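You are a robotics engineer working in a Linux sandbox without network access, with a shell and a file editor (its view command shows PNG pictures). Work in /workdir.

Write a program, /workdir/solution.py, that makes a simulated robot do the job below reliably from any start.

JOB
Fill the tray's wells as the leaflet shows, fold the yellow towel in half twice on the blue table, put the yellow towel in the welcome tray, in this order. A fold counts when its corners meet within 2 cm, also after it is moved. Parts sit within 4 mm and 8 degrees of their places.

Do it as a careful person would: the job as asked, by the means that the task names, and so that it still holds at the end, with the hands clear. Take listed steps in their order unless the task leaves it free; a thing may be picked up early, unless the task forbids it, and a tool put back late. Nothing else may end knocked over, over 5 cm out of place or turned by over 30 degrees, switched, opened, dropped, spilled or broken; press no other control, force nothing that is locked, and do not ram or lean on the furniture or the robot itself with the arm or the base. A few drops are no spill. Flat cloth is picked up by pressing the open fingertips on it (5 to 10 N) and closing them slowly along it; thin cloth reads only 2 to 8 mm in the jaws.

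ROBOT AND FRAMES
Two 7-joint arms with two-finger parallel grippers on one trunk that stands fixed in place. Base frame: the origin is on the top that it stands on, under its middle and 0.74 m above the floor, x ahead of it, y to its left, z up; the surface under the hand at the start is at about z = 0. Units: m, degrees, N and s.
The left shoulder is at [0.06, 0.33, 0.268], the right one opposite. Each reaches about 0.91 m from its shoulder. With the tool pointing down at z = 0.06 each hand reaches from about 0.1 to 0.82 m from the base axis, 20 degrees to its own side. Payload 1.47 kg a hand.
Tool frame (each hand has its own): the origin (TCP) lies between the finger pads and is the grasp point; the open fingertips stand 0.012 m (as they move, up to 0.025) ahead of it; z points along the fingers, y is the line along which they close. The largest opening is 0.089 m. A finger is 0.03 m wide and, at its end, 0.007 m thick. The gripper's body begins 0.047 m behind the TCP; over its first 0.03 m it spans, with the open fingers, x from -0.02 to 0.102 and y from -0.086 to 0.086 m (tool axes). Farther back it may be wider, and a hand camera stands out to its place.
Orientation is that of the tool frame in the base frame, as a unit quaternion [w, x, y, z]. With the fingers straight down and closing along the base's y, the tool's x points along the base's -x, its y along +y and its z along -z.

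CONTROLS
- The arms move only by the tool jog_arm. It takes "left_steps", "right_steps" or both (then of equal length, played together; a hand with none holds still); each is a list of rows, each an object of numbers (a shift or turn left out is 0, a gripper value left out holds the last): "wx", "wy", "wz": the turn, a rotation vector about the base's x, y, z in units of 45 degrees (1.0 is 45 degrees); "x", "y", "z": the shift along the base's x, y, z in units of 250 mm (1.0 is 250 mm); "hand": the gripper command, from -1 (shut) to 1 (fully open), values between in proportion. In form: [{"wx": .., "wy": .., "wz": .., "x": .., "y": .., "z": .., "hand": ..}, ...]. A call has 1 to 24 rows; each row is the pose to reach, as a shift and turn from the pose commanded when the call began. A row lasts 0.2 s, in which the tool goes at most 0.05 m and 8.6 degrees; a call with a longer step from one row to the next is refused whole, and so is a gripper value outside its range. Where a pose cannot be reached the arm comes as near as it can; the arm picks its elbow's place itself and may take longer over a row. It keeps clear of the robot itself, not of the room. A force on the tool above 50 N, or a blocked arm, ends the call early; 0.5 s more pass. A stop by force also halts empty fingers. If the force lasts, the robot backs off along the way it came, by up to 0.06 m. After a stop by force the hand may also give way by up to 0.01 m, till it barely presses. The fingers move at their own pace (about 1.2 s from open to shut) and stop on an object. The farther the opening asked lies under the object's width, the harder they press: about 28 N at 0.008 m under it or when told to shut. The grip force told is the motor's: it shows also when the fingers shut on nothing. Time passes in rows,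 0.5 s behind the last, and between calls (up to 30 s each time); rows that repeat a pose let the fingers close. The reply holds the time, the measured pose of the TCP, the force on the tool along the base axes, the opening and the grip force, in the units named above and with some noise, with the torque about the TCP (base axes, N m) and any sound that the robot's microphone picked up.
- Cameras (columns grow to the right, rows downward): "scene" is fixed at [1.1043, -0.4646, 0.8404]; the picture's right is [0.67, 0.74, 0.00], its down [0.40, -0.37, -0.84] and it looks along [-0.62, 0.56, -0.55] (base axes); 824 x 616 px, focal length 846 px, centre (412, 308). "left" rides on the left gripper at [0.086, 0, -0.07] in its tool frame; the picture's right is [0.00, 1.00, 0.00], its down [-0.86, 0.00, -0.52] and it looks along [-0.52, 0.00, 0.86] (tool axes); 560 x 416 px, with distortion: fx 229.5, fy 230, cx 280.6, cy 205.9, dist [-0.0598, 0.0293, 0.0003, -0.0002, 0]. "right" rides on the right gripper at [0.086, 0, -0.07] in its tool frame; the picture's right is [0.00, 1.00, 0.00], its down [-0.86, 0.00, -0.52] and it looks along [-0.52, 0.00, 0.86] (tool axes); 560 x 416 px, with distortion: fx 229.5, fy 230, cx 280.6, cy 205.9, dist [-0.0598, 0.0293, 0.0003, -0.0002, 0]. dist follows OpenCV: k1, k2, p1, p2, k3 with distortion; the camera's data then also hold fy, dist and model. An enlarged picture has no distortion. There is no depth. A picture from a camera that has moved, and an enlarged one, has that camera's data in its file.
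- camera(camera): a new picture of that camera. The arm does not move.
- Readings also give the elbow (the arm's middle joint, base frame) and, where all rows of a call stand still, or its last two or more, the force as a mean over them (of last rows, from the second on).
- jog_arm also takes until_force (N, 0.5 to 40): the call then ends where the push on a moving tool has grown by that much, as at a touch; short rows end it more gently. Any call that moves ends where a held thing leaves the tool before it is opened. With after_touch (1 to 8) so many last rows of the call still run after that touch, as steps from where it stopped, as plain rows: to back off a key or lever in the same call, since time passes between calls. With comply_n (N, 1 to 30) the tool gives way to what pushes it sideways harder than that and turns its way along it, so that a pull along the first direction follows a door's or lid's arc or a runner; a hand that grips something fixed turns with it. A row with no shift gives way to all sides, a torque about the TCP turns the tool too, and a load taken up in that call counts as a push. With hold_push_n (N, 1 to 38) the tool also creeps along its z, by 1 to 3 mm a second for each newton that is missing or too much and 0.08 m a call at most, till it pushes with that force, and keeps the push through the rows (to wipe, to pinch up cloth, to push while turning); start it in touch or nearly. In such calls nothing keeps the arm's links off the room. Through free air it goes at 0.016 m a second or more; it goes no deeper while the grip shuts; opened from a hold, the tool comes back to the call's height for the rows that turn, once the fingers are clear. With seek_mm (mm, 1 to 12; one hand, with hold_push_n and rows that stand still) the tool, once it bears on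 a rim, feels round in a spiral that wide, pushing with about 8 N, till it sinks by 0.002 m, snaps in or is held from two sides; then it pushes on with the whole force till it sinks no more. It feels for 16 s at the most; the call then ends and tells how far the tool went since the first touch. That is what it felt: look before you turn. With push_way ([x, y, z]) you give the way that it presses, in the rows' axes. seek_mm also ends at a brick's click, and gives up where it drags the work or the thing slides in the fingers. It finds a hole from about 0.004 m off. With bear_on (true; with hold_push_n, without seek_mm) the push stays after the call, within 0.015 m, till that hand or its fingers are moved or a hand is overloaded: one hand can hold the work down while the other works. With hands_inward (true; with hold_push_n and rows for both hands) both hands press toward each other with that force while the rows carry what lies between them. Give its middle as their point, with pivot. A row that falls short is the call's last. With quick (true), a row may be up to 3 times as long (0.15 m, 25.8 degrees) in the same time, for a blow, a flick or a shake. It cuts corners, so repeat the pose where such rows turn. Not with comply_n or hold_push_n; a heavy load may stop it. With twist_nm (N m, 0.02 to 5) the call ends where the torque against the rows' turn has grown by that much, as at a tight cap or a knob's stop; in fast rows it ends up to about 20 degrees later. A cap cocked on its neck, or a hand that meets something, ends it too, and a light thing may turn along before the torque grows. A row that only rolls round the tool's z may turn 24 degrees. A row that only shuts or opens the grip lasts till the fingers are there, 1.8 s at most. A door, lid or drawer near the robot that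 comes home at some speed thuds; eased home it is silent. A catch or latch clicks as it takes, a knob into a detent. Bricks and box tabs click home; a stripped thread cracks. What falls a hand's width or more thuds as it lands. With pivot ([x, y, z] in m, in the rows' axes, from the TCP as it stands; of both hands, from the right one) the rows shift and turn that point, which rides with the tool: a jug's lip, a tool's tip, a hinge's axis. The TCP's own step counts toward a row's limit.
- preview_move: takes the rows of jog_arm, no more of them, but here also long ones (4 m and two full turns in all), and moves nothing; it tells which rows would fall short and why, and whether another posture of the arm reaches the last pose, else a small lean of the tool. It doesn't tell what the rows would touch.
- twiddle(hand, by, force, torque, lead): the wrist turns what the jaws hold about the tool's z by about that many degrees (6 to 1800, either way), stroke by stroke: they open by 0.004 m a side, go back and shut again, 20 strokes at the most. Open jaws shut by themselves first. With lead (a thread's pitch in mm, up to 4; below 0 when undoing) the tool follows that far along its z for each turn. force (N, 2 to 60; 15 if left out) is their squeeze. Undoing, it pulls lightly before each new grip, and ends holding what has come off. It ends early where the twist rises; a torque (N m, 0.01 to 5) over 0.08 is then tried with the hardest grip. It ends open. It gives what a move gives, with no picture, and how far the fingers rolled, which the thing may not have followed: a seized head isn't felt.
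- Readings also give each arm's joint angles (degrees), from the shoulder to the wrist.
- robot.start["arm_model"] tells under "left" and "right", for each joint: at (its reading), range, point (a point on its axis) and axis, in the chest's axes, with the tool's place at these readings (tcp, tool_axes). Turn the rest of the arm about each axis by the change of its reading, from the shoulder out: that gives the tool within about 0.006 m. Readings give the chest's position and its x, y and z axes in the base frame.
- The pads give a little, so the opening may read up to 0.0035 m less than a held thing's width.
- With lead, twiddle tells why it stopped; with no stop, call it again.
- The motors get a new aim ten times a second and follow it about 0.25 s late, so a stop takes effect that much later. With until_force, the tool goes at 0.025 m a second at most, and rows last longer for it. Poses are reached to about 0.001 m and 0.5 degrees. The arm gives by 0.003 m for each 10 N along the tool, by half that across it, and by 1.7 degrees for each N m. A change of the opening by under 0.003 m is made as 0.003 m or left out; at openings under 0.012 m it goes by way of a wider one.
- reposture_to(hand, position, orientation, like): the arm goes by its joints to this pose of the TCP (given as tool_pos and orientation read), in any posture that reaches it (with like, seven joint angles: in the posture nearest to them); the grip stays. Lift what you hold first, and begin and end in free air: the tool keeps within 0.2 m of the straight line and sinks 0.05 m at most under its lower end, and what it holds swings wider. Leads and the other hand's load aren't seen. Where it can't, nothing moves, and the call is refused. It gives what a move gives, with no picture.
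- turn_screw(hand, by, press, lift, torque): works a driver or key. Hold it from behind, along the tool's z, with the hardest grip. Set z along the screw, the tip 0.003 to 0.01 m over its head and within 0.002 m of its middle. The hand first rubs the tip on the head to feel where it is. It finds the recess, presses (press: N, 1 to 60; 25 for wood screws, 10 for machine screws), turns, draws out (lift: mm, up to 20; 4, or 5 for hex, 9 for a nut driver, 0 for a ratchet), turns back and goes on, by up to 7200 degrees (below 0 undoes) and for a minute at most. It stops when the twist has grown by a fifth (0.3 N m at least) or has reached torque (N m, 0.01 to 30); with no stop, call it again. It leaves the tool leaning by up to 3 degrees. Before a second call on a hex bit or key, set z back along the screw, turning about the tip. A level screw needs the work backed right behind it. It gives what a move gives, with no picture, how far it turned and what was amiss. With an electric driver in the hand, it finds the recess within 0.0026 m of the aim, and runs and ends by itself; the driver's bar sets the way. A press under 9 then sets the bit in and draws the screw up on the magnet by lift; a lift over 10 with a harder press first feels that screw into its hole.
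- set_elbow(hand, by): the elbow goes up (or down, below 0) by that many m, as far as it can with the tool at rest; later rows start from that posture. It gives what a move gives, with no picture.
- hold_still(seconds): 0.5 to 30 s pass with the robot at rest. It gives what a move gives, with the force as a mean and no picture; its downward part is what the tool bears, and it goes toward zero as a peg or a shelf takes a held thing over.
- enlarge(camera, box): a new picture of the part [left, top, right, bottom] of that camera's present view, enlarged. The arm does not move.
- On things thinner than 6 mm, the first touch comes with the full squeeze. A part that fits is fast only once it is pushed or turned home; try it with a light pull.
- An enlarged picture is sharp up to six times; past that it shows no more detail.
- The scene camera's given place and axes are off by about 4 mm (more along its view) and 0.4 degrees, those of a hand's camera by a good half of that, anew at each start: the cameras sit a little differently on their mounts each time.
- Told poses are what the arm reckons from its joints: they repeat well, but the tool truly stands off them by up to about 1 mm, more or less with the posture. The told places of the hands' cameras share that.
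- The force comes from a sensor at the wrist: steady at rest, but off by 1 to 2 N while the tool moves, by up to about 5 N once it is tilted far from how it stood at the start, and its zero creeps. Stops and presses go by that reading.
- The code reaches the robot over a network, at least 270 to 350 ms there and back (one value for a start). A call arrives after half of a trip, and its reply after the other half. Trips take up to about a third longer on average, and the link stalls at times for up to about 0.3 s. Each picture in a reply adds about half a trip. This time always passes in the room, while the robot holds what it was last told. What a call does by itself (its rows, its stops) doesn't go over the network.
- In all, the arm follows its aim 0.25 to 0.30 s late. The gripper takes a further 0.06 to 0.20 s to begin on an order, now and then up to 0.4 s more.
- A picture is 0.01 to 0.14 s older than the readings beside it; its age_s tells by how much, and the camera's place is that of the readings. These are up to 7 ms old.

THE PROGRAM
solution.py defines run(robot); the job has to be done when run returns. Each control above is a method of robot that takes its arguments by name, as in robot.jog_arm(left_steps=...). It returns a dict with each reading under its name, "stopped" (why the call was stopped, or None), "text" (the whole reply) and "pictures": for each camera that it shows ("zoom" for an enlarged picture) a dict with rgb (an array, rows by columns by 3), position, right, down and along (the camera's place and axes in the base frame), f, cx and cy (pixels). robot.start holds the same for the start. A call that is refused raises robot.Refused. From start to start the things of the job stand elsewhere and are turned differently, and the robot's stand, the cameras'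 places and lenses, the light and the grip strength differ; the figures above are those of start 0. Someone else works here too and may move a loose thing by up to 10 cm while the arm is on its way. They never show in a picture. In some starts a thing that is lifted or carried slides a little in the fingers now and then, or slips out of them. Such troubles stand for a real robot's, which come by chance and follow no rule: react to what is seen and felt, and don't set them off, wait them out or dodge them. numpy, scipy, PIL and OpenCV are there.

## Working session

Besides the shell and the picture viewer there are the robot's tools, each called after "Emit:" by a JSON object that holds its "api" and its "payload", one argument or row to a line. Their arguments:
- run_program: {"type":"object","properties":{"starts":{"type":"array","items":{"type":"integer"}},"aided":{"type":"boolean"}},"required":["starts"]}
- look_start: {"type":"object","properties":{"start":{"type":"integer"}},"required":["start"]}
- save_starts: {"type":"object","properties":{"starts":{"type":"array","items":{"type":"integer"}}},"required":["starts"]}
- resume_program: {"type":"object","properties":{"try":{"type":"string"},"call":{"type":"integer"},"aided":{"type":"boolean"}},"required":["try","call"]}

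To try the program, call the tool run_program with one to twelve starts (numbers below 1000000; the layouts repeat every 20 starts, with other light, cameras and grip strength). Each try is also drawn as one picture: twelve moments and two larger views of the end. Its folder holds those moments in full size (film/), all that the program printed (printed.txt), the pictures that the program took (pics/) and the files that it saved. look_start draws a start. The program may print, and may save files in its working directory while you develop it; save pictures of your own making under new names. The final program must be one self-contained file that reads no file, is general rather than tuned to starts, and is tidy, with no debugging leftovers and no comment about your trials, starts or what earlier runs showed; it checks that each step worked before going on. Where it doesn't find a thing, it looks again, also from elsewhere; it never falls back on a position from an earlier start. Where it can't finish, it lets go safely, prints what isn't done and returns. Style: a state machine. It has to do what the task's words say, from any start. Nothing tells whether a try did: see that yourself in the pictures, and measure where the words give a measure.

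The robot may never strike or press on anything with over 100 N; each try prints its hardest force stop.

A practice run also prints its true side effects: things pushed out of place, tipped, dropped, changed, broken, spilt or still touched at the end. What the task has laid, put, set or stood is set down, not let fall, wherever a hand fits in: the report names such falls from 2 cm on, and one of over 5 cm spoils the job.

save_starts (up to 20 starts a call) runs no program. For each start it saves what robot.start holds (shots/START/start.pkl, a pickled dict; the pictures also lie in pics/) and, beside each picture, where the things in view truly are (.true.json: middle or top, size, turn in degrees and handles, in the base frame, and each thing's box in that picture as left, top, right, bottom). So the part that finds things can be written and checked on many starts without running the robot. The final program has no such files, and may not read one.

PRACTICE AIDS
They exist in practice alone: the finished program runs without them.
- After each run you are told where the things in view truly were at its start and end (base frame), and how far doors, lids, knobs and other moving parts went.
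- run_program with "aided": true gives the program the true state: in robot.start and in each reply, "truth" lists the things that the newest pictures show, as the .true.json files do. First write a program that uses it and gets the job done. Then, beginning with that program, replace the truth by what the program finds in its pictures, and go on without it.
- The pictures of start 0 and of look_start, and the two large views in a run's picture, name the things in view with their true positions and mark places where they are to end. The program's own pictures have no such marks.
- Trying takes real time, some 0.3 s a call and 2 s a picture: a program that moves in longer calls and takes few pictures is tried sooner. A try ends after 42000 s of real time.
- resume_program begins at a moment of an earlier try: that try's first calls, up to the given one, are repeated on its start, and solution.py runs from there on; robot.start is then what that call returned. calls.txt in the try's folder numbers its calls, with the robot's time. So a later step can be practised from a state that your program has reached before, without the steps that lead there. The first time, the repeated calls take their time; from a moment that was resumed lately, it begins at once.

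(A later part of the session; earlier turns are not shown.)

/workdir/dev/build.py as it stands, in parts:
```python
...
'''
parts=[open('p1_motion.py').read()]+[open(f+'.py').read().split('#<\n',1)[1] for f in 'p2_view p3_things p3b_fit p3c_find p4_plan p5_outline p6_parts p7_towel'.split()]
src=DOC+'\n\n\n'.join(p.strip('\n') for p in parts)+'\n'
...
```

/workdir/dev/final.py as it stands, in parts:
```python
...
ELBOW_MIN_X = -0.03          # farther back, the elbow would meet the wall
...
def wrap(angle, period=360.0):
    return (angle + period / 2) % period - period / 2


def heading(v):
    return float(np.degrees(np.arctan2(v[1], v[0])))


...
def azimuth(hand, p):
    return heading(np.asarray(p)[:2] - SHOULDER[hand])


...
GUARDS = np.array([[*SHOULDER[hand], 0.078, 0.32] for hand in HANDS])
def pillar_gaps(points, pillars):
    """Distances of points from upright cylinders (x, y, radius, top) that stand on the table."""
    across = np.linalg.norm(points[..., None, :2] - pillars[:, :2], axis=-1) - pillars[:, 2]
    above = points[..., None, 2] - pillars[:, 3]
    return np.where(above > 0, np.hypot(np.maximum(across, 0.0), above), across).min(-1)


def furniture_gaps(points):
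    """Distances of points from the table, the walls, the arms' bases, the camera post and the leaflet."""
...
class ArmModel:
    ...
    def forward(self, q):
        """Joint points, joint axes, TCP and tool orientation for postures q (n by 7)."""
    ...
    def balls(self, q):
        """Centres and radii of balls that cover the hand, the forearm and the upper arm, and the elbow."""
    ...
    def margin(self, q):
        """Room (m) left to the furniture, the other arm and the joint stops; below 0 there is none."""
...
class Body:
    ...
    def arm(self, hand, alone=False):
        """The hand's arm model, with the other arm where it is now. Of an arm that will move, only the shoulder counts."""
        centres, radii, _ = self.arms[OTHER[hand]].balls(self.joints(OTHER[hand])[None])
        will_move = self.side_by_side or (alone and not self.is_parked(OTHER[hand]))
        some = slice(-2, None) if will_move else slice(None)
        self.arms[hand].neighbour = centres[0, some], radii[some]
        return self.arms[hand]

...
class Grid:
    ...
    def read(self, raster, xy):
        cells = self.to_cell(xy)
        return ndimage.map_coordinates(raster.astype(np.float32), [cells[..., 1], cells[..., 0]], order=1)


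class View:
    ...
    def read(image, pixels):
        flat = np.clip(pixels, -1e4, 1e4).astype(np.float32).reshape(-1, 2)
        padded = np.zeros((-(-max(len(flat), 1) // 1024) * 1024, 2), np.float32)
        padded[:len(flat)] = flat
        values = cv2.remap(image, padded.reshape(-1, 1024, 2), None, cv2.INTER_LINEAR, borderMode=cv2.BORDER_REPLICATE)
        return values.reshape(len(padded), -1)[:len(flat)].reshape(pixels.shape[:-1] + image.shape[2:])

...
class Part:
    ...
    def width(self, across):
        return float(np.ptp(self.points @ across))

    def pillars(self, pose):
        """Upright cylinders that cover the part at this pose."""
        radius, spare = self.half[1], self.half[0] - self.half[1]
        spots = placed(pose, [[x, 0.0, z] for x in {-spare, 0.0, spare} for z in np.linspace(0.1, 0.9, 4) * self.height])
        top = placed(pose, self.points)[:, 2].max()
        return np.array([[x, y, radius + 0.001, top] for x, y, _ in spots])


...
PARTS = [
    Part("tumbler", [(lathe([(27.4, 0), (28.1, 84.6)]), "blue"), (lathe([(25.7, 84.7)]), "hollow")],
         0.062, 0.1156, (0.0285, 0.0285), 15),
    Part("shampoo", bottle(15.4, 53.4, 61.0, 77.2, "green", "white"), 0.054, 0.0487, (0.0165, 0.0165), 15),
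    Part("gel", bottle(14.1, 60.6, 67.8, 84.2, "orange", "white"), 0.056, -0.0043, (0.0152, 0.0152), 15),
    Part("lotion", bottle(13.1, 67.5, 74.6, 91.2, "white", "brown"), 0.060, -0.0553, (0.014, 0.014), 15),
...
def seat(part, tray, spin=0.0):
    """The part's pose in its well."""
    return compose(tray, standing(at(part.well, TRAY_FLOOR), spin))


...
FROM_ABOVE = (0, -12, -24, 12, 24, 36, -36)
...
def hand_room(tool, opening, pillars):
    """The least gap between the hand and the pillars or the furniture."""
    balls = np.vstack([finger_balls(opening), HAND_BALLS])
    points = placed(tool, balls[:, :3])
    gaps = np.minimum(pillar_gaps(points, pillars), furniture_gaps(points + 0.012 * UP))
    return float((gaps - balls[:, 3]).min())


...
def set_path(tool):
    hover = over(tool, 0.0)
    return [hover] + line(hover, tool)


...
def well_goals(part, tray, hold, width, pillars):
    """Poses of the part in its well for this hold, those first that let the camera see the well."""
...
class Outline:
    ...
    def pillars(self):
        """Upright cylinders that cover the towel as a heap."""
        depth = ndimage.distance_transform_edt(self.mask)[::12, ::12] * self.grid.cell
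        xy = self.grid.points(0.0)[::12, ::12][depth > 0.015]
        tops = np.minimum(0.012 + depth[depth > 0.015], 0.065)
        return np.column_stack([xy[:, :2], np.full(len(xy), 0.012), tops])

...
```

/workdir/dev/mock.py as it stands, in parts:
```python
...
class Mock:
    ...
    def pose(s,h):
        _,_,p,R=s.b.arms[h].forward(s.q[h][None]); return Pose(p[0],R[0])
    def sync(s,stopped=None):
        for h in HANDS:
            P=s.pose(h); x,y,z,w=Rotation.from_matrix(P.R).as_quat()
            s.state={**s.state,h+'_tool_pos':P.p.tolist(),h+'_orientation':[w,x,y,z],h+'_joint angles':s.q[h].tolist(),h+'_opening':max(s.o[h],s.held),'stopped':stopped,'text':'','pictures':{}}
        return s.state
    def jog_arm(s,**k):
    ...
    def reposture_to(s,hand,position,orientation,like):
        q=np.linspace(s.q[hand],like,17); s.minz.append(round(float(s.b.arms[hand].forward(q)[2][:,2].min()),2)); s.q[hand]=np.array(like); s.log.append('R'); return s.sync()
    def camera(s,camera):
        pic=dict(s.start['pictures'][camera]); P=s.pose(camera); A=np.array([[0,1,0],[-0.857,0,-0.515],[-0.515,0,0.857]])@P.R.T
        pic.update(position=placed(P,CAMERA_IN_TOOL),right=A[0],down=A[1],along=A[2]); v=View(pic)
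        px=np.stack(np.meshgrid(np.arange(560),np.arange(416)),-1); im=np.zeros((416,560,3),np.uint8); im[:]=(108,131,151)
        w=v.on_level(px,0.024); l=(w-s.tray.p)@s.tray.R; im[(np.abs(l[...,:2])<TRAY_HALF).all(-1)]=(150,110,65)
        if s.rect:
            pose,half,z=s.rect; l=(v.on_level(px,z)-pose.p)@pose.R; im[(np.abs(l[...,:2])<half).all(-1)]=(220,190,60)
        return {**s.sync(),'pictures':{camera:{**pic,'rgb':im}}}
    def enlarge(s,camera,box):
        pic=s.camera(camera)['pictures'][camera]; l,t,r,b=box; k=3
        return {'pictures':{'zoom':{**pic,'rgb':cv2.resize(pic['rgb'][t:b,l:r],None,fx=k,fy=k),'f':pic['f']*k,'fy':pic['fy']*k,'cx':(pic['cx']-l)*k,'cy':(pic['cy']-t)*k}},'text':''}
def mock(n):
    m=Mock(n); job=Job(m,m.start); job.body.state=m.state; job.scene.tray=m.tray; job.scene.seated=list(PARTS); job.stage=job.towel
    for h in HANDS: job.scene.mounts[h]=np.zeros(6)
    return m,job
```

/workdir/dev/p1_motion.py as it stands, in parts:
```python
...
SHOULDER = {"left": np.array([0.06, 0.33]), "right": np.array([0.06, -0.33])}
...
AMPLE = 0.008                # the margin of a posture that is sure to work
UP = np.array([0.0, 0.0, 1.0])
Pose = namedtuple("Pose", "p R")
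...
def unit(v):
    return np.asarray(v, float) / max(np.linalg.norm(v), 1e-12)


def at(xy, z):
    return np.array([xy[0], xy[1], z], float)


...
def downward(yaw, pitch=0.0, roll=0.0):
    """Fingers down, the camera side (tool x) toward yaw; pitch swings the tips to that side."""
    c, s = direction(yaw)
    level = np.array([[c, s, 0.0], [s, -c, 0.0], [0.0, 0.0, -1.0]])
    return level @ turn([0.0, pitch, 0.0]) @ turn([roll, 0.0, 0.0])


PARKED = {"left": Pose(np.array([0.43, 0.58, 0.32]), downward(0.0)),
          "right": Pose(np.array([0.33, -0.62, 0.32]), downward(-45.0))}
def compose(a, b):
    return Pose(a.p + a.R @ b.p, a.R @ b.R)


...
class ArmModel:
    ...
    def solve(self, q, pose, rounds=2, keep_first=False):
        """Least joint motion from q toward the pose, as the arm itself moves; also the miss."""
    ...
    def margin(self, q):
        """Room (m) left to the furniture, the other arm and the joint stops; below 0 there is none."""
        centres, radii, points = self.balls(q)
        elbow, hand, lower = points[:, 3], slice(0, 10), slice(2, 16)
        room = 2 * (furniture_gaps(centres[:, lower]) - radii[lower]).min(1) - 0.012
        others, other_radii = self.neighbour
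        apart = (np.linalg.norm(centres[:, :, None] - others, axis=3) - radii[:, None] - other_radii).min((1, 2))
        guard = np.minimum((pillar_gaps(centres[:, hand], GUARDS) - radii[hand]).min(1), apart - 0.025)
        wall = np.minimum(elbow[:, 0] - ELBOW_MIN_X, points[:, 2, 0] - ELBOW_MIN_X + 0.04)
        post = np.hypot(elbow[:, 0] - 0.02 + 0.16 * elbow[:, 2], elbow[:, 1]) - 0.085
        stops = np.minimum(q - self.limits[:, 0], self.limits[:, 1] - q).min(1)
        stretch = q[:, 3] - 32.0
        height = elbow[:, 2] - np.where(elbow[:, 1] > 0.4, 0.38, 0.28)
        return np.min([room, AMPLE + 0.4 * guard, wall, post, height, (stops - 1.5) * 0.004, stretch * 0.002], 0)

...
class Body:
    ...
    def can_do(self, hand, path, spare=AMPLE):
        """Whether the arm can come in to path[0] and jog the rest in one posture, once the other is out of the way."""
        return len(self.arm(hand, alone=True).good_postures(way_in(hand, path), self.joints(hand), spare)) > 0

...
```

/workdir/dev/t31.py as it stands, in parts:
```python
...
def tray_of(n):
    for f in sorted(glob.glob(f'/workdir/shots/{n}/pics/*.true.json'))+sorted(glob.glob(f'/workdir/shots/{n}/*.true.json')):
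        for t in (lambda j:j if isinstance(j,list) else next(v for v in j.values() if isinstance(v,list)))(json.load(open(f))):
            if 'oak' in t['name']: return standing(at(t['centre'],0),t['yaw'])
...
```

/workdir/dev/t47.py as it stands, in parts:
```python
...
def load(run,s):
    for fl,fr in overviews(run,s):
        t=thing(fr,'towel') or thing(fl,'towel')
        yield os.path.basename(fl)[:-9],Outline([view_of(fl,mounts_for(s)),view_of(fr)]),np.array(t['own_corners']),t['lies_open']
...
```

```bash
cd /workdir/dev; cat > x31.py <<'EOF'
from go import *
def run(robot):
    r=robot.start
    print('q',r['left_joint angles'],'elbow',r['left_elbow'],'p',r['left_tool_pos'],r['left_orientation'])
    print('right',r['right_joint angles'])
    robot.camera(camera='scene')
    p=robot.enlarge(camera='scene',box=[100,0,500,300])
    r=robot.jog_arm(left_steps=[{'z':-0.02}])
    print(r['text'][:900])
EOF
cd /workdir; cp solution.py dev/bak/solution_057.py; printf "import sys\nsys.path.insert(0,'/workdir/dev')\nfrom x31 import run\n" > solution.py; cp -r dev/p*.py dev/bak/; cat runs/057_start48/calls.txt | sed -n 84,92p | cut -c1-200; cat dev/t31.py | head -30
```

```text
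84 184.5 s jog_arm
85 184.8 s camera
86 187.8 s jog_arm
87 188.2 s camera
88 189.8 s jog_arm
89 192.8 s jog_arm
90 194.1 s hold_still
91 196.2 s jog_arm
92 199.1 s jog_arm
from dat import *
from p7_towel import *
import time
class Fake:
    class Refused(Exception): pass
    def __init__(s,n):
        s.start=pickle.load(open(f'/workdir/shots/{n}/start.pkl','rb'))
def tray_of(n):
    for f in sorted(glob.glob(f'/workdir/shots/{n}/pics/*.true.json'))+sorted(glob.glob(f'/workdir/shots/{n}/*.true.json')):
        for t in (lambda j:j if isinstance(j,list) else next(v for v in j.values() if isinstance(v,list)))(json.load(open(f))):
            if 'oak' in t['name']: return standing(at(t['centre'],0),t['yaw'])
if __name__=='__main__':
  for n in range(20):
    r=Fake(n); job=Job(r,r.start); job.scene.tray=tray_of(n); job.scene.seated=list(PARTS); T=job.towel; b=job.body
    along=np.array([0,1.0]); end=np.array([0.38,T.centre+0.26]); out=[]; t0=time.time()
    for facing in (forward_of(along),-forward_of(along)):
        pinch = Pinch(end - 0.069 * along, -along, downward(heading(facing)), 0.075, 0.02, 0.011)
        lift = [pinch_pose(pinch._replace(anchor=pinch.anchor - back * along), 0.02, z) for back, z in ((0.03, 0.09), (0.12, 0.19), (0.17, 0.26), (0.17, 0.34))]
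        for laid,path in T.stow_plans(pinch,0.258-0.069):
            room=min(hand_room(t,0.03,job.scene.pillars(None,False)) for t in path)
            room2=hand_room(pinch_pose(laid,0.075,0.022),0.075,job.scene.pillars(None,False))
            first=pinch_path(pinch,lift); last=[path[0]]+polyline(path)+[pinch_pose(laid,0.075,0.022)]
            out.append(f"{heading(-laid.inward):4.0f} r{room*1000:3.0f},{room2*1000:3.0f} {int(b.can_do('left',first))}{int(b.can_do('left',last))}{int(b.can_do('left',first+arc('left',first[-1],last[0])+last))}")
    print(n,job.scene.tray.p[:2].round(2),round(heading(job.scene.tray.R[:,0])),round(T.centre,2),' | '.join(out),round(time.time()-t0,1))
```

Emit:
{"api": "resume_program", "payload": {
  "try": "057_start48",
  "call": 88
}}

```text
start 48: the program ran to its end; ended at 193 s after 3 calls; force stops 0; side effects: tray lotion is still touched; picture: runs/058_start48/film.png
truly, at the start (base frame, m): oak welcome tray middle [0.257, 0.594, 0.017], turned 16.0 degrees; blue tooth tumbler middle [0.359, -0.006, 0.043], turned -116.0 degrees; little shampoo bottle middle [0.235, -0.139, 0.039], turned -123.0 degrees; little gel bottle middle [0.471, 0.075, 0.043], turned -102.0 degrees; little lotion bottle middle [0.066, 0.123, 0.046], turned 23.0 degrees; wrapped rose soap middle [0.377, -0.098, 0.031], turned -101.0 degrees; yellow towel middle [0.29, 0.237, 0.023], its own corners [[0.208, 0.178, 0.009], [0.306, 0.323, 0.003], [0.298, 0.262, 0.066], [0.364, 0.094, 0.003]], 26% lying open; blue table top [0.17, 0.3, 0.0], turned 90.0 degrees; welcome tray top [0.294, 0.604, 0.006], turned 16.0 degrees
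truly, at the end (base frame, m): oak welcome tray middle [0.258, 0.596, 0.017], turned 15.0 degrees; blue tooth tumbler middle [0.127, 0.68, 0.049], turned -144.0 degrees; little shampoo bottle middle [0.145, 0.615, 0.045], turned -126.0 degrees; little gel bottle middle [0.158, 0.564, 0.049], turned -139.0 degrees; little lotion bottle middle [0.172, 0.515, 0.083], turned 38.0 degrees; wrapped rose soap middle [0.377, -0.098, 0.031], turned -101.0 degrees; yellow towel middle [0.29, 0.237, 0.023], its own corners [[0.208, 0.178, 0.009], [0.306, 0.323, 0.003], [0.298, 0.262, 0.066], [0.364, 0.094, 0.003]], 26% lying open; blue table top [0.17, 0.3, 0.0], turned 90.0 degrees; welcome tray top [0.295, 0.606, 0.006], turned 15.0 degrees; welcome tray leaflet middle [-0.047, 0.688, 0.133], turned 90.0 degrees
q [-90.8, -55.0, 41.2, 174.0, 38.7, 58.6, -160.8] elbow [0.0971, 0.1128, 0.469] p [0.1727, 0.5152, 0.1014] [-0.007, 0.795, -0.606, -0.005]
right [3.8, -22.7, -41.9, 117.8, -15.1, 79.9, 12.2]
t: 192.6
left_tool_pos: [0.1731, 0.5151, 0.0968]
left_orientation: [-0.007, 0.796, -0.605, -0.005]
left_ft_force: [0.2, -0.2, -0.5]
left_torque: [0.02, 0.03, 0.0]
left_opening: 0.026
left_grasp_force: 19.0
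left_joint angles: [-71.1, -46.1, 17.5, 176.2, 16.1, 48.8, -143.9]
left_elbow: [0.0181, 0.158, 0.5069]
right_tool_pos: [0.3315, -0.6193, 0.3197]
right_orientation: [-0.001, 0.923, -0.385, -0.001]
right_ft_force: [-0.2, 0.0, 0.0]
right_torque: [0.0, -0.03, 0.0]
right_opening: 0.0888
right_grasp_force: 0.1
right_joint angles: [3.8, -22.7, -41.9, 117.8, -15.1, 79.9, 12.1]
right_elbow: [-0.015, -0.37, 0.553]
left joints allow a turn about the tool's z of: [90.0, -100.0]
chest position: [-0.0001, -0.0002, 0.2678]
chest axes: [[1.0, 0.0, 0.0], [0.0, 1.0, 0.0], [0.0, 0.0, 1.0]]
```

```bash
cd /workdir/dev; cat > x31.py <<'EOF'
from go import *
def run(robot):
    st=pickle.load(open('/workdir/shots/8/start.pkl','rb'))
    class R: pass
    def show(r): print('q',r['left_joint angles'],'elbow',r['left_elbow'],'p',r['left_tool_pos'],r['stopped'])
    show(robot.start)
    r=robot.jog_arm(left_steps=[{'z':-0.024/0.25},{'z':-0.048/0.25}],until_force=3); show(r)
    robot.camera(camera='scene')
    p=robot.enlarge(camera='scene',box=[100,0,500,300])
    print(st['arm_model']['left'])
EOF
```

```text
(no output)
```

Emit:
{"api": "resume_program", "payload": {
  "try": "057_start48",
  "call": 88
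}}

```text
start 48: the program ran to its end; ended at 194 s after 3 calls; force stops 0; side effects: tray lotion is still touched; picture: runs/059_start48/film.png
truly, at the start (base frame, m): oak welcome tray middle [0.257, 0.594, 0.017], turned 16.0 degrees; blue tooth tumbler middle [0.359, -0.006, 0.043], turned -116.0 degrees; little shampoo bottle middle [0.235, -0.139, 0.039], turned -123.0 degrees; little gel bottle middle [0.471, 0.075, 0.043], turned -102.0 degrees; little lotion bottle middle [0.066, 0.123, 0.046], turned 23.0 degrees; wrapped rose soap middle [0.377, -0.098, 0.031], turned -101.0 degrees; yellow towel middle [0.29, 0.237, 0.023], its own corners [[0.208, 0.178, 0.009], [0.306, 0.323, 0.003], [0.298, 0.262, 0.066], [0.364, 0.094, 0.003]], 26% lying open; blue table top [0.17, 0.3, 0.0], turned 90.0 degrees; welcome tray top [0.294, 0.604, 0.006], turned 16.0 degrees
truly, at the end (base frame, m): oak welcome tray middle [0.258, 0.596, 0.017], turned 15.0 degrees; blue tooth tumbler middle [0.127, 0.68, 0.049], turned -144.0 degrees; little shampoo bottle middle [0.145, 0.615, 0.045], turned -126.0 degrees; little gel bottle middle [0.158, 0.564, 0.049], turned -139.0 degrees; little lotion bottle middle [0.17, 0.516, 0.087], turned 39.0 degrees; wrapped rose soap middle [0.377, -0.098, 0.031], turned -101.0 degrees; yellow towel middle [0.29, 0.237, 0.023], its own corners [[0.208, 0.178, 0.009], [0.306, 0.323, 0.003], [0.298, 0.262, 0.066], [0.364, 0.094, 0.003]], 26% lying open; blue table top [0.17, 0.3, 0.0], turned 90.0 degrees; welcome tray top [0.295, 0.606, 0.006], turned 15.0 degrees; welcome tray leaflet middle [-0.047, 0.688, 0.133], turned 90.0 degrees
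q [-90.8, -55.0, 41.2, 174.0, 38.7, 58.6, -160.8] elbow [0.0971, 0.1128, 0.469] p [0.1727, 0.5152, 0.1014] None
q [-47.3, -46.3, -15.4, 175.7, -15.5, 50.1, -121.9] elbow [-0.0699, 0.2091, 0.507] p [0.1701, 0.5164, 0.1005] stopped in row 1 (left hand): the arm was blocked (forearm on something outside); the commanded pose is now the measured one
{'at': [-60.31, -43.9, 23.51, 144.73, 16.48, 77.24, 133.38], 'range': [[-175.0, 175.0], [-116.0, 118.0], [-175.0, 175.0], [-3.0, 181.0], [-175.0, 175.0], [-95.0, 178.0], [-175.0, 175.0]], 'point': [[0.06, 0.33, 0.0], [0.06, 0.33, 0.0], [-0.0406, 0.1535, 0.2112], [-0.0052, 0.1733, 0.2445], [0.2513, 0.413, 0.2413], [0.2513, 0.413, 0.2413], [0.3035, 0.4683, 0.1442]], 'axis': [[0.0, 0.0, -1.0], [-0.8688, 0.4952, 0.0], [0.3434, 0.6024, -0.7206], [-0.6543, 0.7039, 0.2766], [-0.6694, -0.7092, 0.2212], [-0.7272, 0.6864, 0.0], [0.0002, 0.0002, 1.0]], 'slides': [False, False, False, False, False, False, False], 'tcp': [0.3034, 0.4683, -0.0056], 'tool_axes': [[-1.0, -0.0006, 0.0002], [-0.0006, 1.0, -0.0002], [-0.0002, -0.0002, -1.0]]}
```

```bash
cd /workdir/dev; ls ../shots | tr '\n' ' '; ls ../starts | tr '\n' ' '; cat > t74.py <<'EOF'
from mock import *
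m,job=mock(8); arm=job.body.arm('left')
for q in ([-90.8, -55.0, 41.2, 174.0, 38.7, 58.6, -160.8],[-71.1, -46.1, 17.5, 176.2, 16.1, 48.8, -143.9],[-47.3, -46.3, -15.4, 175.7, -15.5, 50.1, -121.9]):
    q=np.array([q]); c,r,pts=arm.balls(q)
    print('pts',pts[0].round(3).tolist()); print('fore',c[0,10:16].round(3).tolist())
    print('gap guard',(pillar_gaps(c[0,:16],GUARDS)-r[:16]).round(3),'margin',arm.margin(q))
    print('dist to shoulder pt',np.linalg.norm(c[0,:16]-[0.06,0.33,0.268],axis=1).round(3))
EOF
python3 t74.py; cat dbg.py | head -60
```

```text
0 1 10 11 12 13 14 15 16 17 18 19 2 3 4 5 6 7 8 9 0.pkl 1.pkl 10.pkl 11.pkl 12.pkl 13.pkl 14.pkl 15.pkl 16.pkl 17.pkl 18.pkl 19.pkl 2.pkl 20.pkl 21.pkl 22.pkl 23.pkl 24.pkl 25.pkl 26.pkl 27.pkl 28.pkl 29.pkl 3.pkl 30.pkl 31.pkl 32.pkl 33.pkl 34.pkl 35.pkl 36.pkl 37.pkl 4.pkl 5.pkl 6.pkl 7.pkl 8.pkl 9.pkl pts [[0.06, 0.33, 0.268], [0.06, 0.33, 0.268], [0.063, 0.09, 0.436], [0.098, 0.113, 0.468], [0.168, 0.435, 0.347], [0.168, 0.435, 0.347], [0.173, 0.513, 0.252]]
fore [[0.168, 0.435, 0.347], [0.164, 0.384, 0.378], [0.161, 0.332, 0.408], [0.157, 0.28, 0.438], [0.154, 0.229, 0.469], [0.15, 0.177, 0.499]]
gap guard [0.083 0.138 0.098 0.09  0.088 0.088 0.068 0.137 0.079 0.154 0.019 0.012 0.033 0.064 0.102 0.147] margin [0.022]
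dist to shoulder pt [0.245 0.29  0.23  0.216 0.216 0.231 0.197 0.249 0.209 0.277 0.17  0.16  0.172 0.202 0.244 0.292]
pts [[0.06, 0.33, 0.268], [0.06, 0.33, 0.268], [-0.008, 0.13, 0.471], [0.018, 0.158, 0.507], [0.146, 0.44, 0.343], [0.146, 0.44, 0.343], [0.173, 0.513, 0.247]]
fore [[0.146, 0.44, 0.343], [0.13, 0.397, 0.381], [0.114, 0.354, 0.42], [0.098, 0.311, 0.459], [0.082, 0.269, 0.498], [0.067, 0.226, 0.536]]
gap guard [0.083 0.138 0.098 0.09  0.088 0.087 0.069 0.137 0.08  0.155 0.008 0.006 0.042 0.081 0.12  0.16 ] margin [0.0132]
dist to shoulder pt [0.248 0.293 0.233 0.218 0.216 0.229 0.2   0.251 0.212 0.279 0.159 0.149 0.163 0.196 0.239 0.288]
pts [[0.06, 0.33, 0.268], [0.06, 0.33, 0.268], [-0.084, 0.174, 0.47], [-0.07, 0.209, 0.507], [0.121, 0.457, 0.347], [0.121, 0.457, 0.347], [0.171, 0.515, 0.25]]
fore [[0.121, 0.457, 0.347], [0.09, 0.422, 0.385], [0.06, 0.387, 0.423], [0.029, 0.352, 0.461], [-0.001, 0.317, 0.5], [-0.032, 0.283, 0.538]]
gap guard [0.083 0.138 0.098 0.091 0.089 0.089 0.069 0.137 0.08  0.155 0.01  0.01  0.045 0.083 0.122 0.161] margin [-0.0401]
dist to shoulder pt [0.245 0.29  0.231 0.217 0.217 0.232 0.198 0.25  0.21  0.278 0.161 0.152 0.165 0.197 0.24  0.289]
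import time, numpy as np, pickle, json, os
class Spy:
    """dev wrapper: logs every call to log.txt, keeps truth"""
    def __init__(s,robot):
        s._r=robot; s.start=robot.start; s.Refused=robot.Refused; s.t0=time.time(); s.f=open('log.txt','w'); s.truth={}; s.n=0; s.last=robot.start; s._tr(robot.start); s.lastpic=None
    def _tr(s,r):
        for t in r.get('truth') or []: s.truth[t['name']]=t
    def thing(s,n): return next(t for k,t in s.truth.items() if n in k)
    def log(s,*a): print(*a,file=s.f,flush=True)
    def __getattr__(s,name):
        def f(**k):
            s.n+=1
            d={a:(len(v) if a.endswith('steps') else v) for a,v in k.items() if a not in('like','orientation','position')}
            try: r=getattr(s._r,name)(**k)
            except s.Refused as e: s.log(s.n,name,d,'REFUSED',e); raise
            s._tr(r); x=''
            if 'left_tool_pos' in r:
                s.last=r
                for h in ('left','right'):
                    if h+'_steps' in k or k.get('hand')==h: x+=f" |{h[0]} {r[h+'_tool_pos']} o={r[h+'_opening']} F={r[h+'_ft_force']} e={r[h+'_elbow'][0]:.2f}"
            ex=[l[:150] for l in r['text'].split('\n') if any(w in l for w in ['reach','sound','heard','short','stopped','first touch','hardest'])]
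            s.log(f"{s.n} t={s.last['t']:.0f}/{time.time()-s.t0:.0f}",name,d,x,*ex)
            if r.get('pictures') and r.get('truth'):
                import glob
                fs=sorted(glob.glob('pics/*.png'))
                if fs: json.dump(r['truth'],open(fs[-1].replace('.png','.true.json'),'w'))
            if s.corner_zoom and name=='camera' and k['camera']!='scene': s.zoom_corner(k['camera'],r)
            if s.watch and name=='jog_arm': s.zoom(s.last[s.watch+'_tool_pos'])
            return r
        return f
    corner_zoom=False
    def zoom_corner(s,cam,r):
        from p2_view import View
        try: C=np.array(s.thing('towel')['own_corners'])
        except StopIteration: return
        v=View(r['pictures'][cam]); d=np.linalg.norm(C-v.position,axis=1); p=C[d<d.min()+0.05].mean(0)
        if d.min()<0.26 and v.sees(p,30):
            c=np.clip(v.project(p),[72,54],[488,362]); s.enlarge(camera=cam,box=[int(c[0]-72),int(c[1]-54),int(c[0]+72),int(c[1]+54)])
    watch=None; scene=None; half=0.15
    def zoom(s,p,half=None):
        from p2_view import View
        if s.scene is None: s.scene=View(s.camera(camera='scene')['pictures']['scene'])
        v=s.scene; p=np.array(p)-[0,0,0.03]; c=v.project(p); h=(half or s.half)*v.focal[0]/np.linalg.norm(p-v.position)
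        c=np.clip(c,[h*4/3,h],[824-h*4/3,616-h])
        s.enlarge(camera='scene',box=[int(c[0]-h*4/3),int(c[1]-h),int(c[0]+h*4/3),int(c[1]+h)])
        try: s.log('[C',(np.array(s.thing('towel')['own_corners'])*1000).round().astype(int).tolist())
        except StopIteration: pass
    def towel(s,m='',cam='scene',show=True):
        s.camera(camera=cam); t=s.thing('towel'); C=np.array(t['own_corners'])
        msg=f"[{s.last['t']:.0f}/{time.time()-s.t0:.0f}] {m} C={(C*1000).round().astype(int).tolist()} open={t['lies_open']} top={t['top_z']} o={s.last['left_opening']},{s.last['right_opening']}"
        s.log(msg)
        if show: print(msg,flush=True)
        return C
```

```bash
cd /workdir/dev; cat > x31.py <<'EOF'
from go import *
def run(robot):
    def show(m,r): print(m,'q',r['left_joint angles'],'ex',r['left_elbow'][0],'z',r['left_tool_pos'][2],(r['stopped'] or '')[:40],'t',r['t']); return r
    def jog(m,*rows,**k): return show(m,robot.jog_arm(left_steps=list(rows),**k))
    r0=show('start',robot.start)
    jog('still',{'z':0})
    jog('up10',{'z':0.04})
    jog('up30',{'z':0.12})
    for k in range(5): jog('dn8',{'z':-0.032})
    r=jog('up40',{'z':0.16})
    r=show('rep',robot.reposture_to(hand='left',position=r['left_tool_pos'],orientation=r['left_orientation'],like=r0['left_joint angles']))
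    jog('spin',*[{'wz':-k*8/45} for k in range(1,6)])
    for k in range(7): jog('dn8',{'z':-0.032})
EOF
```

```text
(no output)
```

Emit:
{"api": "resume_program", "payload": {
  "try": "057_start48",
  "call": 88
}}

```text
start 48: the program ran to its end; ended at 212 s after 18 calls; force stops 0; side effects: tray lotion is still touched; picture: runs/060_start48/film.png
truly, at the start (base frame, m): oak welcome tray middle [0.257, 0.594, 0.017], turned 16.0 degrees; blue tooth tumbler middle [0.359, -0.006, 0.043], turned -116.0 degrees; little shampoo bottle middle [0.235, -0.139, 0.039], turned -123.0 degrees; little gel bottle middle [0.471, 0.075, 0.043], turned -102.0 degrees; little lotion bottle middle [0.066, 0.123, 0.046], turned 23.0 degrees; wrapped rose soap middle [0.377, -0.098, 0.031], turned -101.0 degrees; yellow towel middle [0.29, 0.237, 0.023], its own corners [[0.208, 0.178, 0.009], [0.306, 0.323, 0.003], [0.298, 0.262, 0.066], [0.364, 0.094, 0.003]], 26% lying open; blue table top [0.17, 0.3, 0.0], turned 90.0 degrees; welcome tray top [0.294, 0.604, 0.006], turned 16.0 degrees
truly, at the end (base frame, m): oak welcome tray middle [0.258, 0.596, 0.017], turned 15.0 degrees; blue tooth tumbler middle [0.127, 0.68, 0.049], turned -144.0 degrees; little shampoo bottle middle [0.145, 0.615, 0.045], turned -126.0 degrees; little gel bottle middle [0.158, 0.564, 0.049], turned -139.0 degrees; little lotion bottle middle [0.172, 0.514, 0.071], turned -2.0 degrees; wrapped rose soap middle [0.377, -0.098, 0.031], turned -101.0 degrees; yellow towel middle [0.29, 0.237, 0.023], its own corners [[0.208, 0.178, 0.009], [0.306, 0.323, 0.003], [0.298, 0.262, 0.066], [0.364, 0.094, 0.003]], 26% lying open; blue table top [0.17, 0.3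, 0.0], turned 90.0 degrees; welcome tray top [0.294, 0.606, 0.006], turned 15.0 degrees; welcome tray leaflet middle [-0.047, 0.688, 0.133], turned 90.0 degrees
start q [-90.8, -55.0, 41.2, 174.0, 38.7, 58.6, -160.8] ex 0.0971 z 0.1014  t 189.8
still q [-90.8, -55.0, 41.2, 174.0, 38.7, 58.6, -160.8] ex 0.0971 z 0.1016  t 190.9
up10 q [-90.8, -56.8, 39.5, 173.1, 36.9, 61.2, -160.4] ex 0.0972 z 0.112  t 192.1
up30 q [-92.2, -61.0, 35.9, 169.8, 33.2, 68.4, -160.4] ex 0.1001 z 0.142  t 193.2
dn8 q [-91.8, -59.9, 36.7, 170.7, 34.0, 66.5, -160.3] ex 0.0991 z 0.1343  t 194.4
dn8 q [-91.2, -58.8, 37.6, 171.7, 35.0, 64.6, -160.2] ex 0.0969 z 0.1255  t 195.4
dn8 q [-90.8, -57.4, 38.5, 172.5, 35.9, 62.5, -160.1] ex 0.096 z 0.1177  t 196.5
dn8 q [-90.9, -56.7, 40.1, 173.3, 37.6, 60.9, -160.7] ex 0.0971 z 0.1098  t 197.6
dn8 q [-90.6, -55.0, 41.0, 174.0, 38.6, 58.6, -160.6] ex 0.0971 z 0.1016  t 198.9
up40 q [-92.1, -61.1, 36.0, 170.0, 33.4, 68.3, -160.4] ex 0.1 z 0.1408  t 200.7
rep q [-87.8, -58.7, 31.9, 170.4, 29.3, 66.0, -156.9] ex 0.0789 z 0.1409  t 201.9
spin q [-60.9, -52.2, 2.4, 172.1, 2.5, 59.2, -175.3] ex -0.035 z 0.1401  t 203.8
dn8 q [-59.8, -51.3, 1.1, 173.0, 1.4, 57.4, -174.4] ex -0.038 z 0.1329  t 205.0
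dn8 q [-58.4, -50.3, -0.7, 174.0, -0.2, 55.4, -173.3] ex -0.0412 z 0.1243  t 206.1
dn8 q [-57.0, -49.1, -2.5, 174.8, -1.9, 53.3, -172.0] ex -0.0441 z 0.117  t 207.2
dn8 q [-55.8, -47.6, -4.1, 175.7, -3.5, 50.9, -171.0] ex -0.0449 z 0.1081  t 208.5
dn8 q [-54.6, -46.3, -5.9, 176.5, -5.2, 48.8, -169.9] ex -0.0459 z 0.1007  t 209.6
dn8 q [-53.4, -44.7, -7.8, 177.2, -7.1, 46.5, -168.7] ex -0.0472 z 0.0924  t 210.8
dn8 q [-52.5, -43.1, -9.4, 177.9, -8.8, 44.2, -167.8] ex -0.0459 z 0.0848  t 211.9
```

```bash
cd /workdir/dev; cat > t74.py <<'EOF'
from mock import *
m,job=mock(8); arm=job.body.arm('left')
for q in ([-90.8, -55.0, 41.2, 174.0, 38.7, 58.6, -160.8],[-71.1, -46.1, 17.5, 176.2, 16.1, 48.8, -143.9],[-47.3, -46.3, -15.4, 175.7, -15.5, 50.1, -121.9],[-52.5, -43.1, -9.4, 177.9, -8.8, 44.2, -167.8]):
    q=np.array([q]); c,r,pts=arm.balls(q); _,ax,_,_=arm.forward(q)
    S=pts[0,1]; w=pts[0,5]; f=ax[0,4]
    fore=w+np.arange(0,0.2,0.01)[:,None]*f
    print(q[0,2:4],[ (s,np.linalg.norm(fore-(S+s*ax[0,1]),axis=1).min().round(3)) for s in (-0.1,-0.07,-0.04,0,0.04,0.07,0.1)], 'wrist axis', (ax[0,5]@ax[0,1]).round(2))
    for s in (-0.06,0.06): print('   wrist side',s,[np.linalg.norm(w+s*ax[0,5]-(S+t*ax[0,1])).round(3) for t in (-0.07,0,0.07)], 'base axis',np.linalg.norm((w+s*ax[0,5]-S)[:2]).round(3))
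EOF
python3 t74.py; grep -l "blocked" ../runs/*/log.txt | wc -l;  grep -h "blocked" ../runs/0[3-5]*/log.txt | sed 's/.*blocked//' | cut -c1-50 | sort | uniq -c; grep -c "blocked" ../runs/0[3-5]*/log.txt | grep -v ":0"; grep -c "robot's body" ../runs/0[3-5]*/log.txt | grep -v ":0"
```

```text
[ 41.2 174. ] [(-0.1, np.float64(0.121)), (-0.07, np.float64(0.126)), (-0.04, np.float64(0.138)), (0, np.float64(0.16)), (0.04, np.float64(0.189)), (0.07, np.float64(0.213)), (0.1, np.float64(0.238))] wrist axis 1.0
   wrist side -0.06 [np.float64(0.161), np.float64(0.211), np.float64(0.27)] base axis 0.196
   wrist side 0.06 [np.float64(0.136), np.float64(0.143), np.float64(0.18)] base axis 0.119
[ 17.5 176.2] [(-0.1, np.float64(0.153)), (-0.07, np.float64(0.145)), (-0.04, np.float64(0.143)), (0, np.float64(0.149)), (0.04, np.float64(0.166)), (0.07, np.float64(0.183)), (0.1, np.float64(0.203))] wrist axis 1.0
   wrist side -0.06 [np.float64(0.154), np.float64(0.184), np.float64(0.231)] base axis 0.168
   wrist side 0.06 [np.float64(0.175), np.float64(0.154), np.float64(0.164)] base axis 0.135
[-15.4 175.7] [(-0.1, np.float64(0.203)), (-0.07, np.float64(0.183)), (-0.04, np.float64(0.167)), (0, np.float64(0.152)), (0.04, np.float64(0.147)), (0.07, np.float64(0.15)), (0.1, np.float64(0.158))] wrist axis 1.0
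   wrist side -0.06 [np.float64(0.164), np.float64(0.157), np.float64(0.18)] base axis 0.137
   wrist side 0.06 [np.float64(0.231), np.float64(0.186), np.float64(0.159)] base axis 0.168
[ -9.4 177.9] [(-0.1, np.float64(0.186)), (-0.07, np.float64(0.167)), (-0.04, np.float64(0.153)), (0, np.float64(0.141)), (0.04, np.float64(0.14)), (0.07, np.float64(0.147)), (0.1, np.float64(0.159))] wrist axis 1.0
   wrist side -0.06 [np.float64(0.152), np.float64(0.153), np.float64(0.183)] base axis 0.14
   wrist side 0.06 [np.float64(0.213), np.float64(0.169), np.float64(0.148)] base axis 0.158
3
      3  (forearm on something outside); the commanded pos
../runs/057_start48/log.txt:3
../runs/030_start15/log.txt:3
../runs/030_start18/log.txt:4
../runs/030_start3/log.txt:2
../runs/037_start0/log.txt:1
../runs/037_start10/log.txt:2
../runs/037_start12/log.txt:5
../runs/037_start2/log.txt:1
../runs/037_start3/log.txt:14
../runs/044_start20/log.txt:6
../runs/045_start22/log.txt:1
../runs/057_start43/log.txt:2
../runs/057_start52/log.txt:1
```

```bash
cd /workdir/dev; python3 - <<'EOF'
import re
s=open('p1_motion.py').read()
s=s.replace('''        stretch = q[:, 3] - 32.0
''','''        folded = np.linalg.norm(centres[:, 10:14, None] - centres[:, None, -2:], axis=3).min((1, 2)) - 0.132
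        stretch = q[:, 3] - 32.0
''')
s=s.replace("return np.min([room, AMPLE + 0.4 * guard, wall, post, height,","return np.min([room, AMPLE + 0.4 * guard, wall, post, folded, height,")
open('p1_motion.py','w').write(s)
EOF
cat > t75.py <<'EOF'
from mock import *
import sys
m,job=mock(8); b=job.body; sc=job.scene
m.q['right']=b.arms['right'].solve(m.q['right'][None],PARKED['right'],30)[0][0]; b.state=m.sync()
def feas(part,tray,spare):
    sc.tray=tray; sc.seated=PARTS[:PARTS.index(part)]; P=sc.pillars(part); out=[]
    for pitch in FROM_ABOVE:
        for spin in ((0,) if part.is_round else (0,90)):
            hold=Pose(part.grip_height*UP,downward(spin,pitch)); w=part.width(hold.R[:,1])
            n=sum(b.can_do('left',set_path(compose(g,hold)),spare) for g in well_goals(part,tray,hold,w,P)[::(2 if part.is_round else 1)])
            if n: out.append(f"{pitch}{'' if part.is_round else '/'+str(spin)}:{n}")
    return out
if __name__=='__main__':
  for n in (2,8,12,17,9,4,16):
    t=tray_of(n)
    for part in PARTS:
        d=np.linalg.norm(seat(part,t).p[:2]-SHOULDER['left'])
        if d<0.26:
            print(n,part.name,round(d,3),feas(part,t,AMPLE),'| 0:',feas(part,t,0.0),flush=True)
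            if d<0.2:
                t2=Pose(t.p+0.035*at(unit(seat(part,t).p[:2]-SHOULDER['left']),0),t.R); print('     pushed',feas(part,t2,AMPLE),flush=True)
EOF
time python3 t75.py
```

```text
2 tumbler 0.186 ['-12:3', '-24:6', '12:3'] | 0: ['-12:3', '-24:6', '12:5']
     pushed ['-12:5', '-24:5', '12:7']
2 shampoo 0.229 ['-12:2', '-24:4', '12:2'] | 0: ['0:6', '-12:3', '-24:4', '12:4']
8 gel 0.251 ['0:7', '-12:4', '-24:2', '12:5'] | 0: ['0:7', '-12:4', '-24:2', '12:6']
8 lotion 0.214 ['-12:4', '-24:1', '12:5'] | 0: ['0:6', '-12:4', '-24:1', '12:6']
8 soap 0.182 [] | 0: ['12/90:1']
     pushed ['12/90:1']
12 lotion 0.241 ['0:6', '-12:4', '-24:1', '12:5'] | 0: ['0:6', '-12:4', '-24:1', '12:5']
12 soap 0.187 [] | 0: []
     pushed ['0/90:1', '12/90:1']
17 lotion 0.222 ['0:7', '-12:3', '-24:2', '12:4'] | 0: ['0:7', '-12:4', '-24:3', '12:4']
17 soap 0.182 ['12/90:1'] | 0: ['12/90:1']
     pushed ['12/90:1']
9 tumbler 0.237 ['0:12', '-12:5', '-24:3', '12:10'] | 0: ['0:12', '-12:7', '-24:5', '12:10']
9 shampoo 0.233 ['0:7', '-12:4', '-24:2', '12:4'] | 0: ['0:7', '-12:5', '-24:3', '12:4']
9 gel 0.243 ['0:7', '-12:5', '-24:2', '12:4'] | 0: ['0:7', '-12:6', '-24:2', '12:5']
4 soap 0.245 ['0/90:2', '12/90:1'] | 0: ['0/90:2', '12/90:1']
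16 soap 0.256 ['0/90:2', '12/90:1'] | 0: ['0/90:2', '12/90:1']
real	0m14.060s
user	0m14.197s
sys	0m0.040s
```

```bash
cd /workdir/dev; cat > t76.py <<'EOF'
from t75 import *
def terms(arm,q):
    centres, radii, points = arm.balls(q)
    elbow, hand, lower = points[:, 3], slice(0, 10), slice(2, 16)
    room = 2 * (furniture_gaps(centres[:, lower]) - radii[lower]).min(1) - 0.012
    guard=AMPLE+0.4*(pillar_gaps(centres[:, hand], GUARDS) - radii[hand]).min(1)
    wall = np.minimum(elbow[:, 0] - ELBOW_MIN_X, points[:, 2, 0] - ELBOW_MIN_X + 0.04)
    post = np.hypot(elbow[:, 0] - 0.02 + 0.16 * elbow[:, 2], elbow[:, 1]) - 0.085
    stops = np.minimum(q - arm.limits[:, 0], arm.limits[:, 1] - q).min(1)
    folded = np.linalg.norm(centres[:, 10:14, None] - centres[:, None, -2:], axis=3).min((1, 2)) - 0.132
    height = elbow[:, 2] - np.where(elbow[:, 1] > 0.4, 0.38, 0.28)
    return dict(room=room,guard=guard,wall=wall,post=post,stops=(stops-1.5)*0.004,folded=folded,height=height)
def allpost(arm,pose):
    sign=-1; toward = azimuth('left', pose.p - 0.25 * pose.R[:, 2]); swings = np.arange(-105.0, 106.0, 5.0)
    q = np.zeros((len(swings), 7)); q[:] = [0.0, -15.0, 0.0, 115.0, 0.0, 70.0, -sign * wrap(heading(pose.R[:, 1]) + 90.0 - toward)]
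    q[:, 0], q[:, 2] = sign * (toward + swings), -sign * swings * 0.8
    q, miss = arm.solve(q, pose, rounds=20, keep_first=True); q[:,6]=wrap(q[:,6]); return q[miss<0.001]
if __name__=='__main__':
  n=int(sys.argv[1]); t=tray_of(n); part=PARTS[4]; sc.tray=t; sc.seated=PARTS[:4]; P=sc.pillars(part); arm=b.arm('left')
  for spin in (0,90):
   for pitch in (-24,-12,-6,0,6,12,18,24):
    for gs in (0,180):
        hold=Pose(part.grip_height*UP,downward(spin,pitch)); w=part.width(hold.R[:,1]); tool=compose(seat(part,t,gs),hold)
        room=hand_room(tool,w+0.012,P); q=allpost(arm,tool)
        if not len(q): print(spin,pitch,gs,'none'); continue
        k=arm.margin(q).argmax(); T=terms(arm,q[k:k+1])
        print(spin,pitch,gs,'room %.0f'%(room*1000),'cam',round(heading(tool.R[:,0])),q[k].round().astype(int),{a:round(float(v[0])*1000) for a,v in T.items() if v[0]<0.012})
EOF
python3 t76.py 12; grep -h "fall short" ../runs/037_start12/log.txt ../runs/057_start52/log.txt | cut -c1-250; grep -n "SEAT\|SET_DOWN" ../runs/037_start12/log.txt | tr '\n' ' '; ls -d ../runs/*_start32 ../runs/*_start12 ../runs/*_start28 ../runs/*_start8
```

```text
0 -24 0 room -5 cam -11 [-51 -32  -2 177 -29  50 -42] {'stops': 11}
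0 -24 180 room -5 cam 169 [-98 -37   4 180  34  50  48] {'room': -14, 'stops': -2}
0 -12 0 room -8 cam -11 [-53 -42 -15 181 -29  48 -54] {'room': -23, 'wall': -16, 'stops': -6, 'folded': -4}
0 -12 180 room -8 cam 169 [-104  -48   31  182   45   53   55] {'room': -29, 'stops': -8, 'folded': -26}
0 -6 0 room -9 cam -11 [-56 -47 -21 182 -29  47 -60] {'room': -38, 'wall': -26, 'stops': -11, 'folded': -18}
0 -6 180 room -9 cam 169 [-102  -52   37  182   45   53   62] {'room': -33, 'stops': -10, 'folded': -36}
0 0 0 room -9 cam -11 [ -94  -51   35  183   37   49 -106] {'room': -40, 'stops': -12, 'folded': -36}
0 0 180 room -9 cam 169 [-94 -51  35 183  37  49  73] {'room': -40, 'stops': -12, 'folded': -36}
0 6 0 room -9 cam -11 [-102  -52   37  182   45   53 -118] {'room': -33, 'stops': -10, 'folded': -35}
0 6 180 room -9 cam 169 [-56 -47 -21 182 -29  47 120] {'room': -38, 'wall': -26, 'stops': -11, 'folded': -18}
0 12 0 room -8 cam -11 [-104  -48   30  182   45   53 -125] {'room': -29, 'stops': -8, 'folded': -26}
0 12 180 room -8 cam 169 [-53 -42 -15 181 -29  48 126] {'room': -24, 'wall': -16, 'stops': -6, 'folded': -4}
0 18 0 room -6 cam -11 [-112  -45   30  180   48   56 -134] {'room': -14, 'stops': -2, 'folded': -19}
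0 18 180 room -6 cam 169 [-52 -37  -8 179 -29  49 133] {'room': -4, 'wall': 0, 'stops': 2, 'folded': 12}
0 24 0 room -5 cam -11 [-113  -38   22  179   46   56 -140] {'room': 1, 'stops': 4, 'folded': -4}
0 24 180 room -5 cam 169 [-51 -32  -2 177 -29  50 138] {'stops': 11}
90 -24 0 room -21 cam 79 [-50 -18 -27 164  -7  57  10] {}
90 -24 180 none
90 -12 0 room -1 cam 79 [-85 -31  13 174  10  49  -3] {}
90 -12 180 room 18 cam -101 [-86 -89  68 192  73  73 160] {'room': -105, 'guard': 5, 'stops': -51, 'folded': -106, 'height': 12}
90 -6 0 room 6 cam 79 [-84 -39  15 179  14  46  -4] {'room': -1, 'stops': 3, 'folded': 5}
90 -6 180 room 24 cam -101 [-98 -70  55 186  60  61 155] {'room': -65, 'guard': 7, 'stops': -26, 'folded': -73}
90 0 0 room 11 cam 79 [-94 -51  35 183  37  49 -17] {'room': -40, 'stops': -12, 'folded': -36}
90 0 180 room 23 cam -101 [-94 -51  35 183  37  49 164] {'room': -40, 'guard': 10, 'stops': -12, 'folded': -36}
90 6 0 room 18 cam 79 [-98 -70  55 186  60  61 -25] {'room': -65, 'stops': -26, 'folded': -73}
90 6 180 room 18 cam -101 [ -64  -39  -14  179  -12   46 -167] {'room': -1, 'stops': 3, 'folded': 5}
90 12 0 room 24 cam 79 [-86 -90  69 192  73  74 -20] {'room': -105, 'guard': 10, 'stops': -51, 'folded': -106, 'height': 9}
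90 12 180 room 12 cam -101 [ -60  -31  -19  174  -12   49 -167] {}
90 18 0 none
90 18 180 room 7 cam -101 [ -55  -25  -23  169  -10   53 -168] {}
90 24 0 none
90 24 180 room 2 cam -101 [-120  -24   49  163   21   60  166] {}
1 t=0/4 preview_move {'left_steps': 24}  left hand would fall short: row 23, 24 (row 23: joint 1, 7 at its end (1 is at the shoulder); short by 0.001 m and 93.0 degrees; another posture of th
2 t=0/8 preview_move {'left_steps': 24}  left hand would fall short: row 23, 24 (row 23: joint 1, 7 at its end (1 is at the shoulder); short by 0.001 m and 93.0 degrees; another posture of th
5 t=6/23 preview_move {'right_steps': 24}  right hand would fall short: row 23, 24 (row 23: joint 1, 7 at its end (1 is at the shoulder); short by 0.002 m and 91.0 degrees; another posture of t
6 t=6/28 preview_move {'right_steps': 24}  right hand would fall short: row 23, 24 (row 23: joint 1, 7 at its end (1 is at the shoulder); short by 0.002 m and 91.0 degrees; another posture of t
86 t=164/466 preview_move {'left_steps': 24}  left hand would fall short: row 14, 15, 16 (row 14: joint 2, 7 at its end (1 is at the shoulder); short by 0.002 m and 13.0 degrees; another posture o
99 t=185/531 preview_move {'left_steps': 24}  left hand would fall short: row 13, 18, 19, 20, 21, 22, 23, 24 (row 13: joint 7 at its end (1 is at the shoulder); short by 0.037 m and 203.0 degrees;
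111 t=215/598 preview_move {'left_steps': 12}  left hand would fall short: row 12 (row 12: the arm would meet the robot's body; short by 0.01 m and 0.0 degrees; another posture of the arm reaches t
150 t=297/807 preview_move {'left_steps': 12}  left hand would fall short: row 12 (row 12: the arm would meet the robot's body; short by 0.01 m and 0.0 degrees; another posture of the arm reaches t
170 t=333/925 preview_move {'left_steps': 12}  left hand would fall short: row 12 (row 12: the arm would meet the robot's body; short by 0.008 m and 0.0 degrees; another posture of the arm reaches 
208 t=418/1183 preview_move {'left_steps': 12}  left hand would fall short: row 12 (row 12: the arm would meet the robot's body; short by 0.01 m and 0.0 degrees; another posture of the arm reaches t
252 t=513/1466 preview_move {'left_steps': 12}  left hand would fall short: row 12 (row 12: the arm would meet the robot's body; short by 0.01 m and 0.0 degrees; another posture of the arm reaches t
98 t=0/741 preview_move {'left_steps': 12}  left hand would fall short: row 12 (row 12: the arm would meet the robot's body; short by 0.008 m and 0.0 degrees; another posture of the arm reaches 
27:# SEAT 23 50:# SEAT 43 74:# SEAT 64 98:# SEAT 85 124:# SEAT 108 131:# SET_DOWN 113 150:# SEAT 129 155:# SET_DOWN 132 173:# SEAT 147 180:# SET_DOWN 152 198:# SEAT 167 226:# SET_DOWN 189 245:# SEAT 205 282:# SET_DOWN 233 301:# SEAT 249 340:# SET_DOWN 279 ../runs/011_start12
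../runs/011_start8
../runs/037_start12
../runs/037_start8
../runs/044_start28
../runs/045_start32
```

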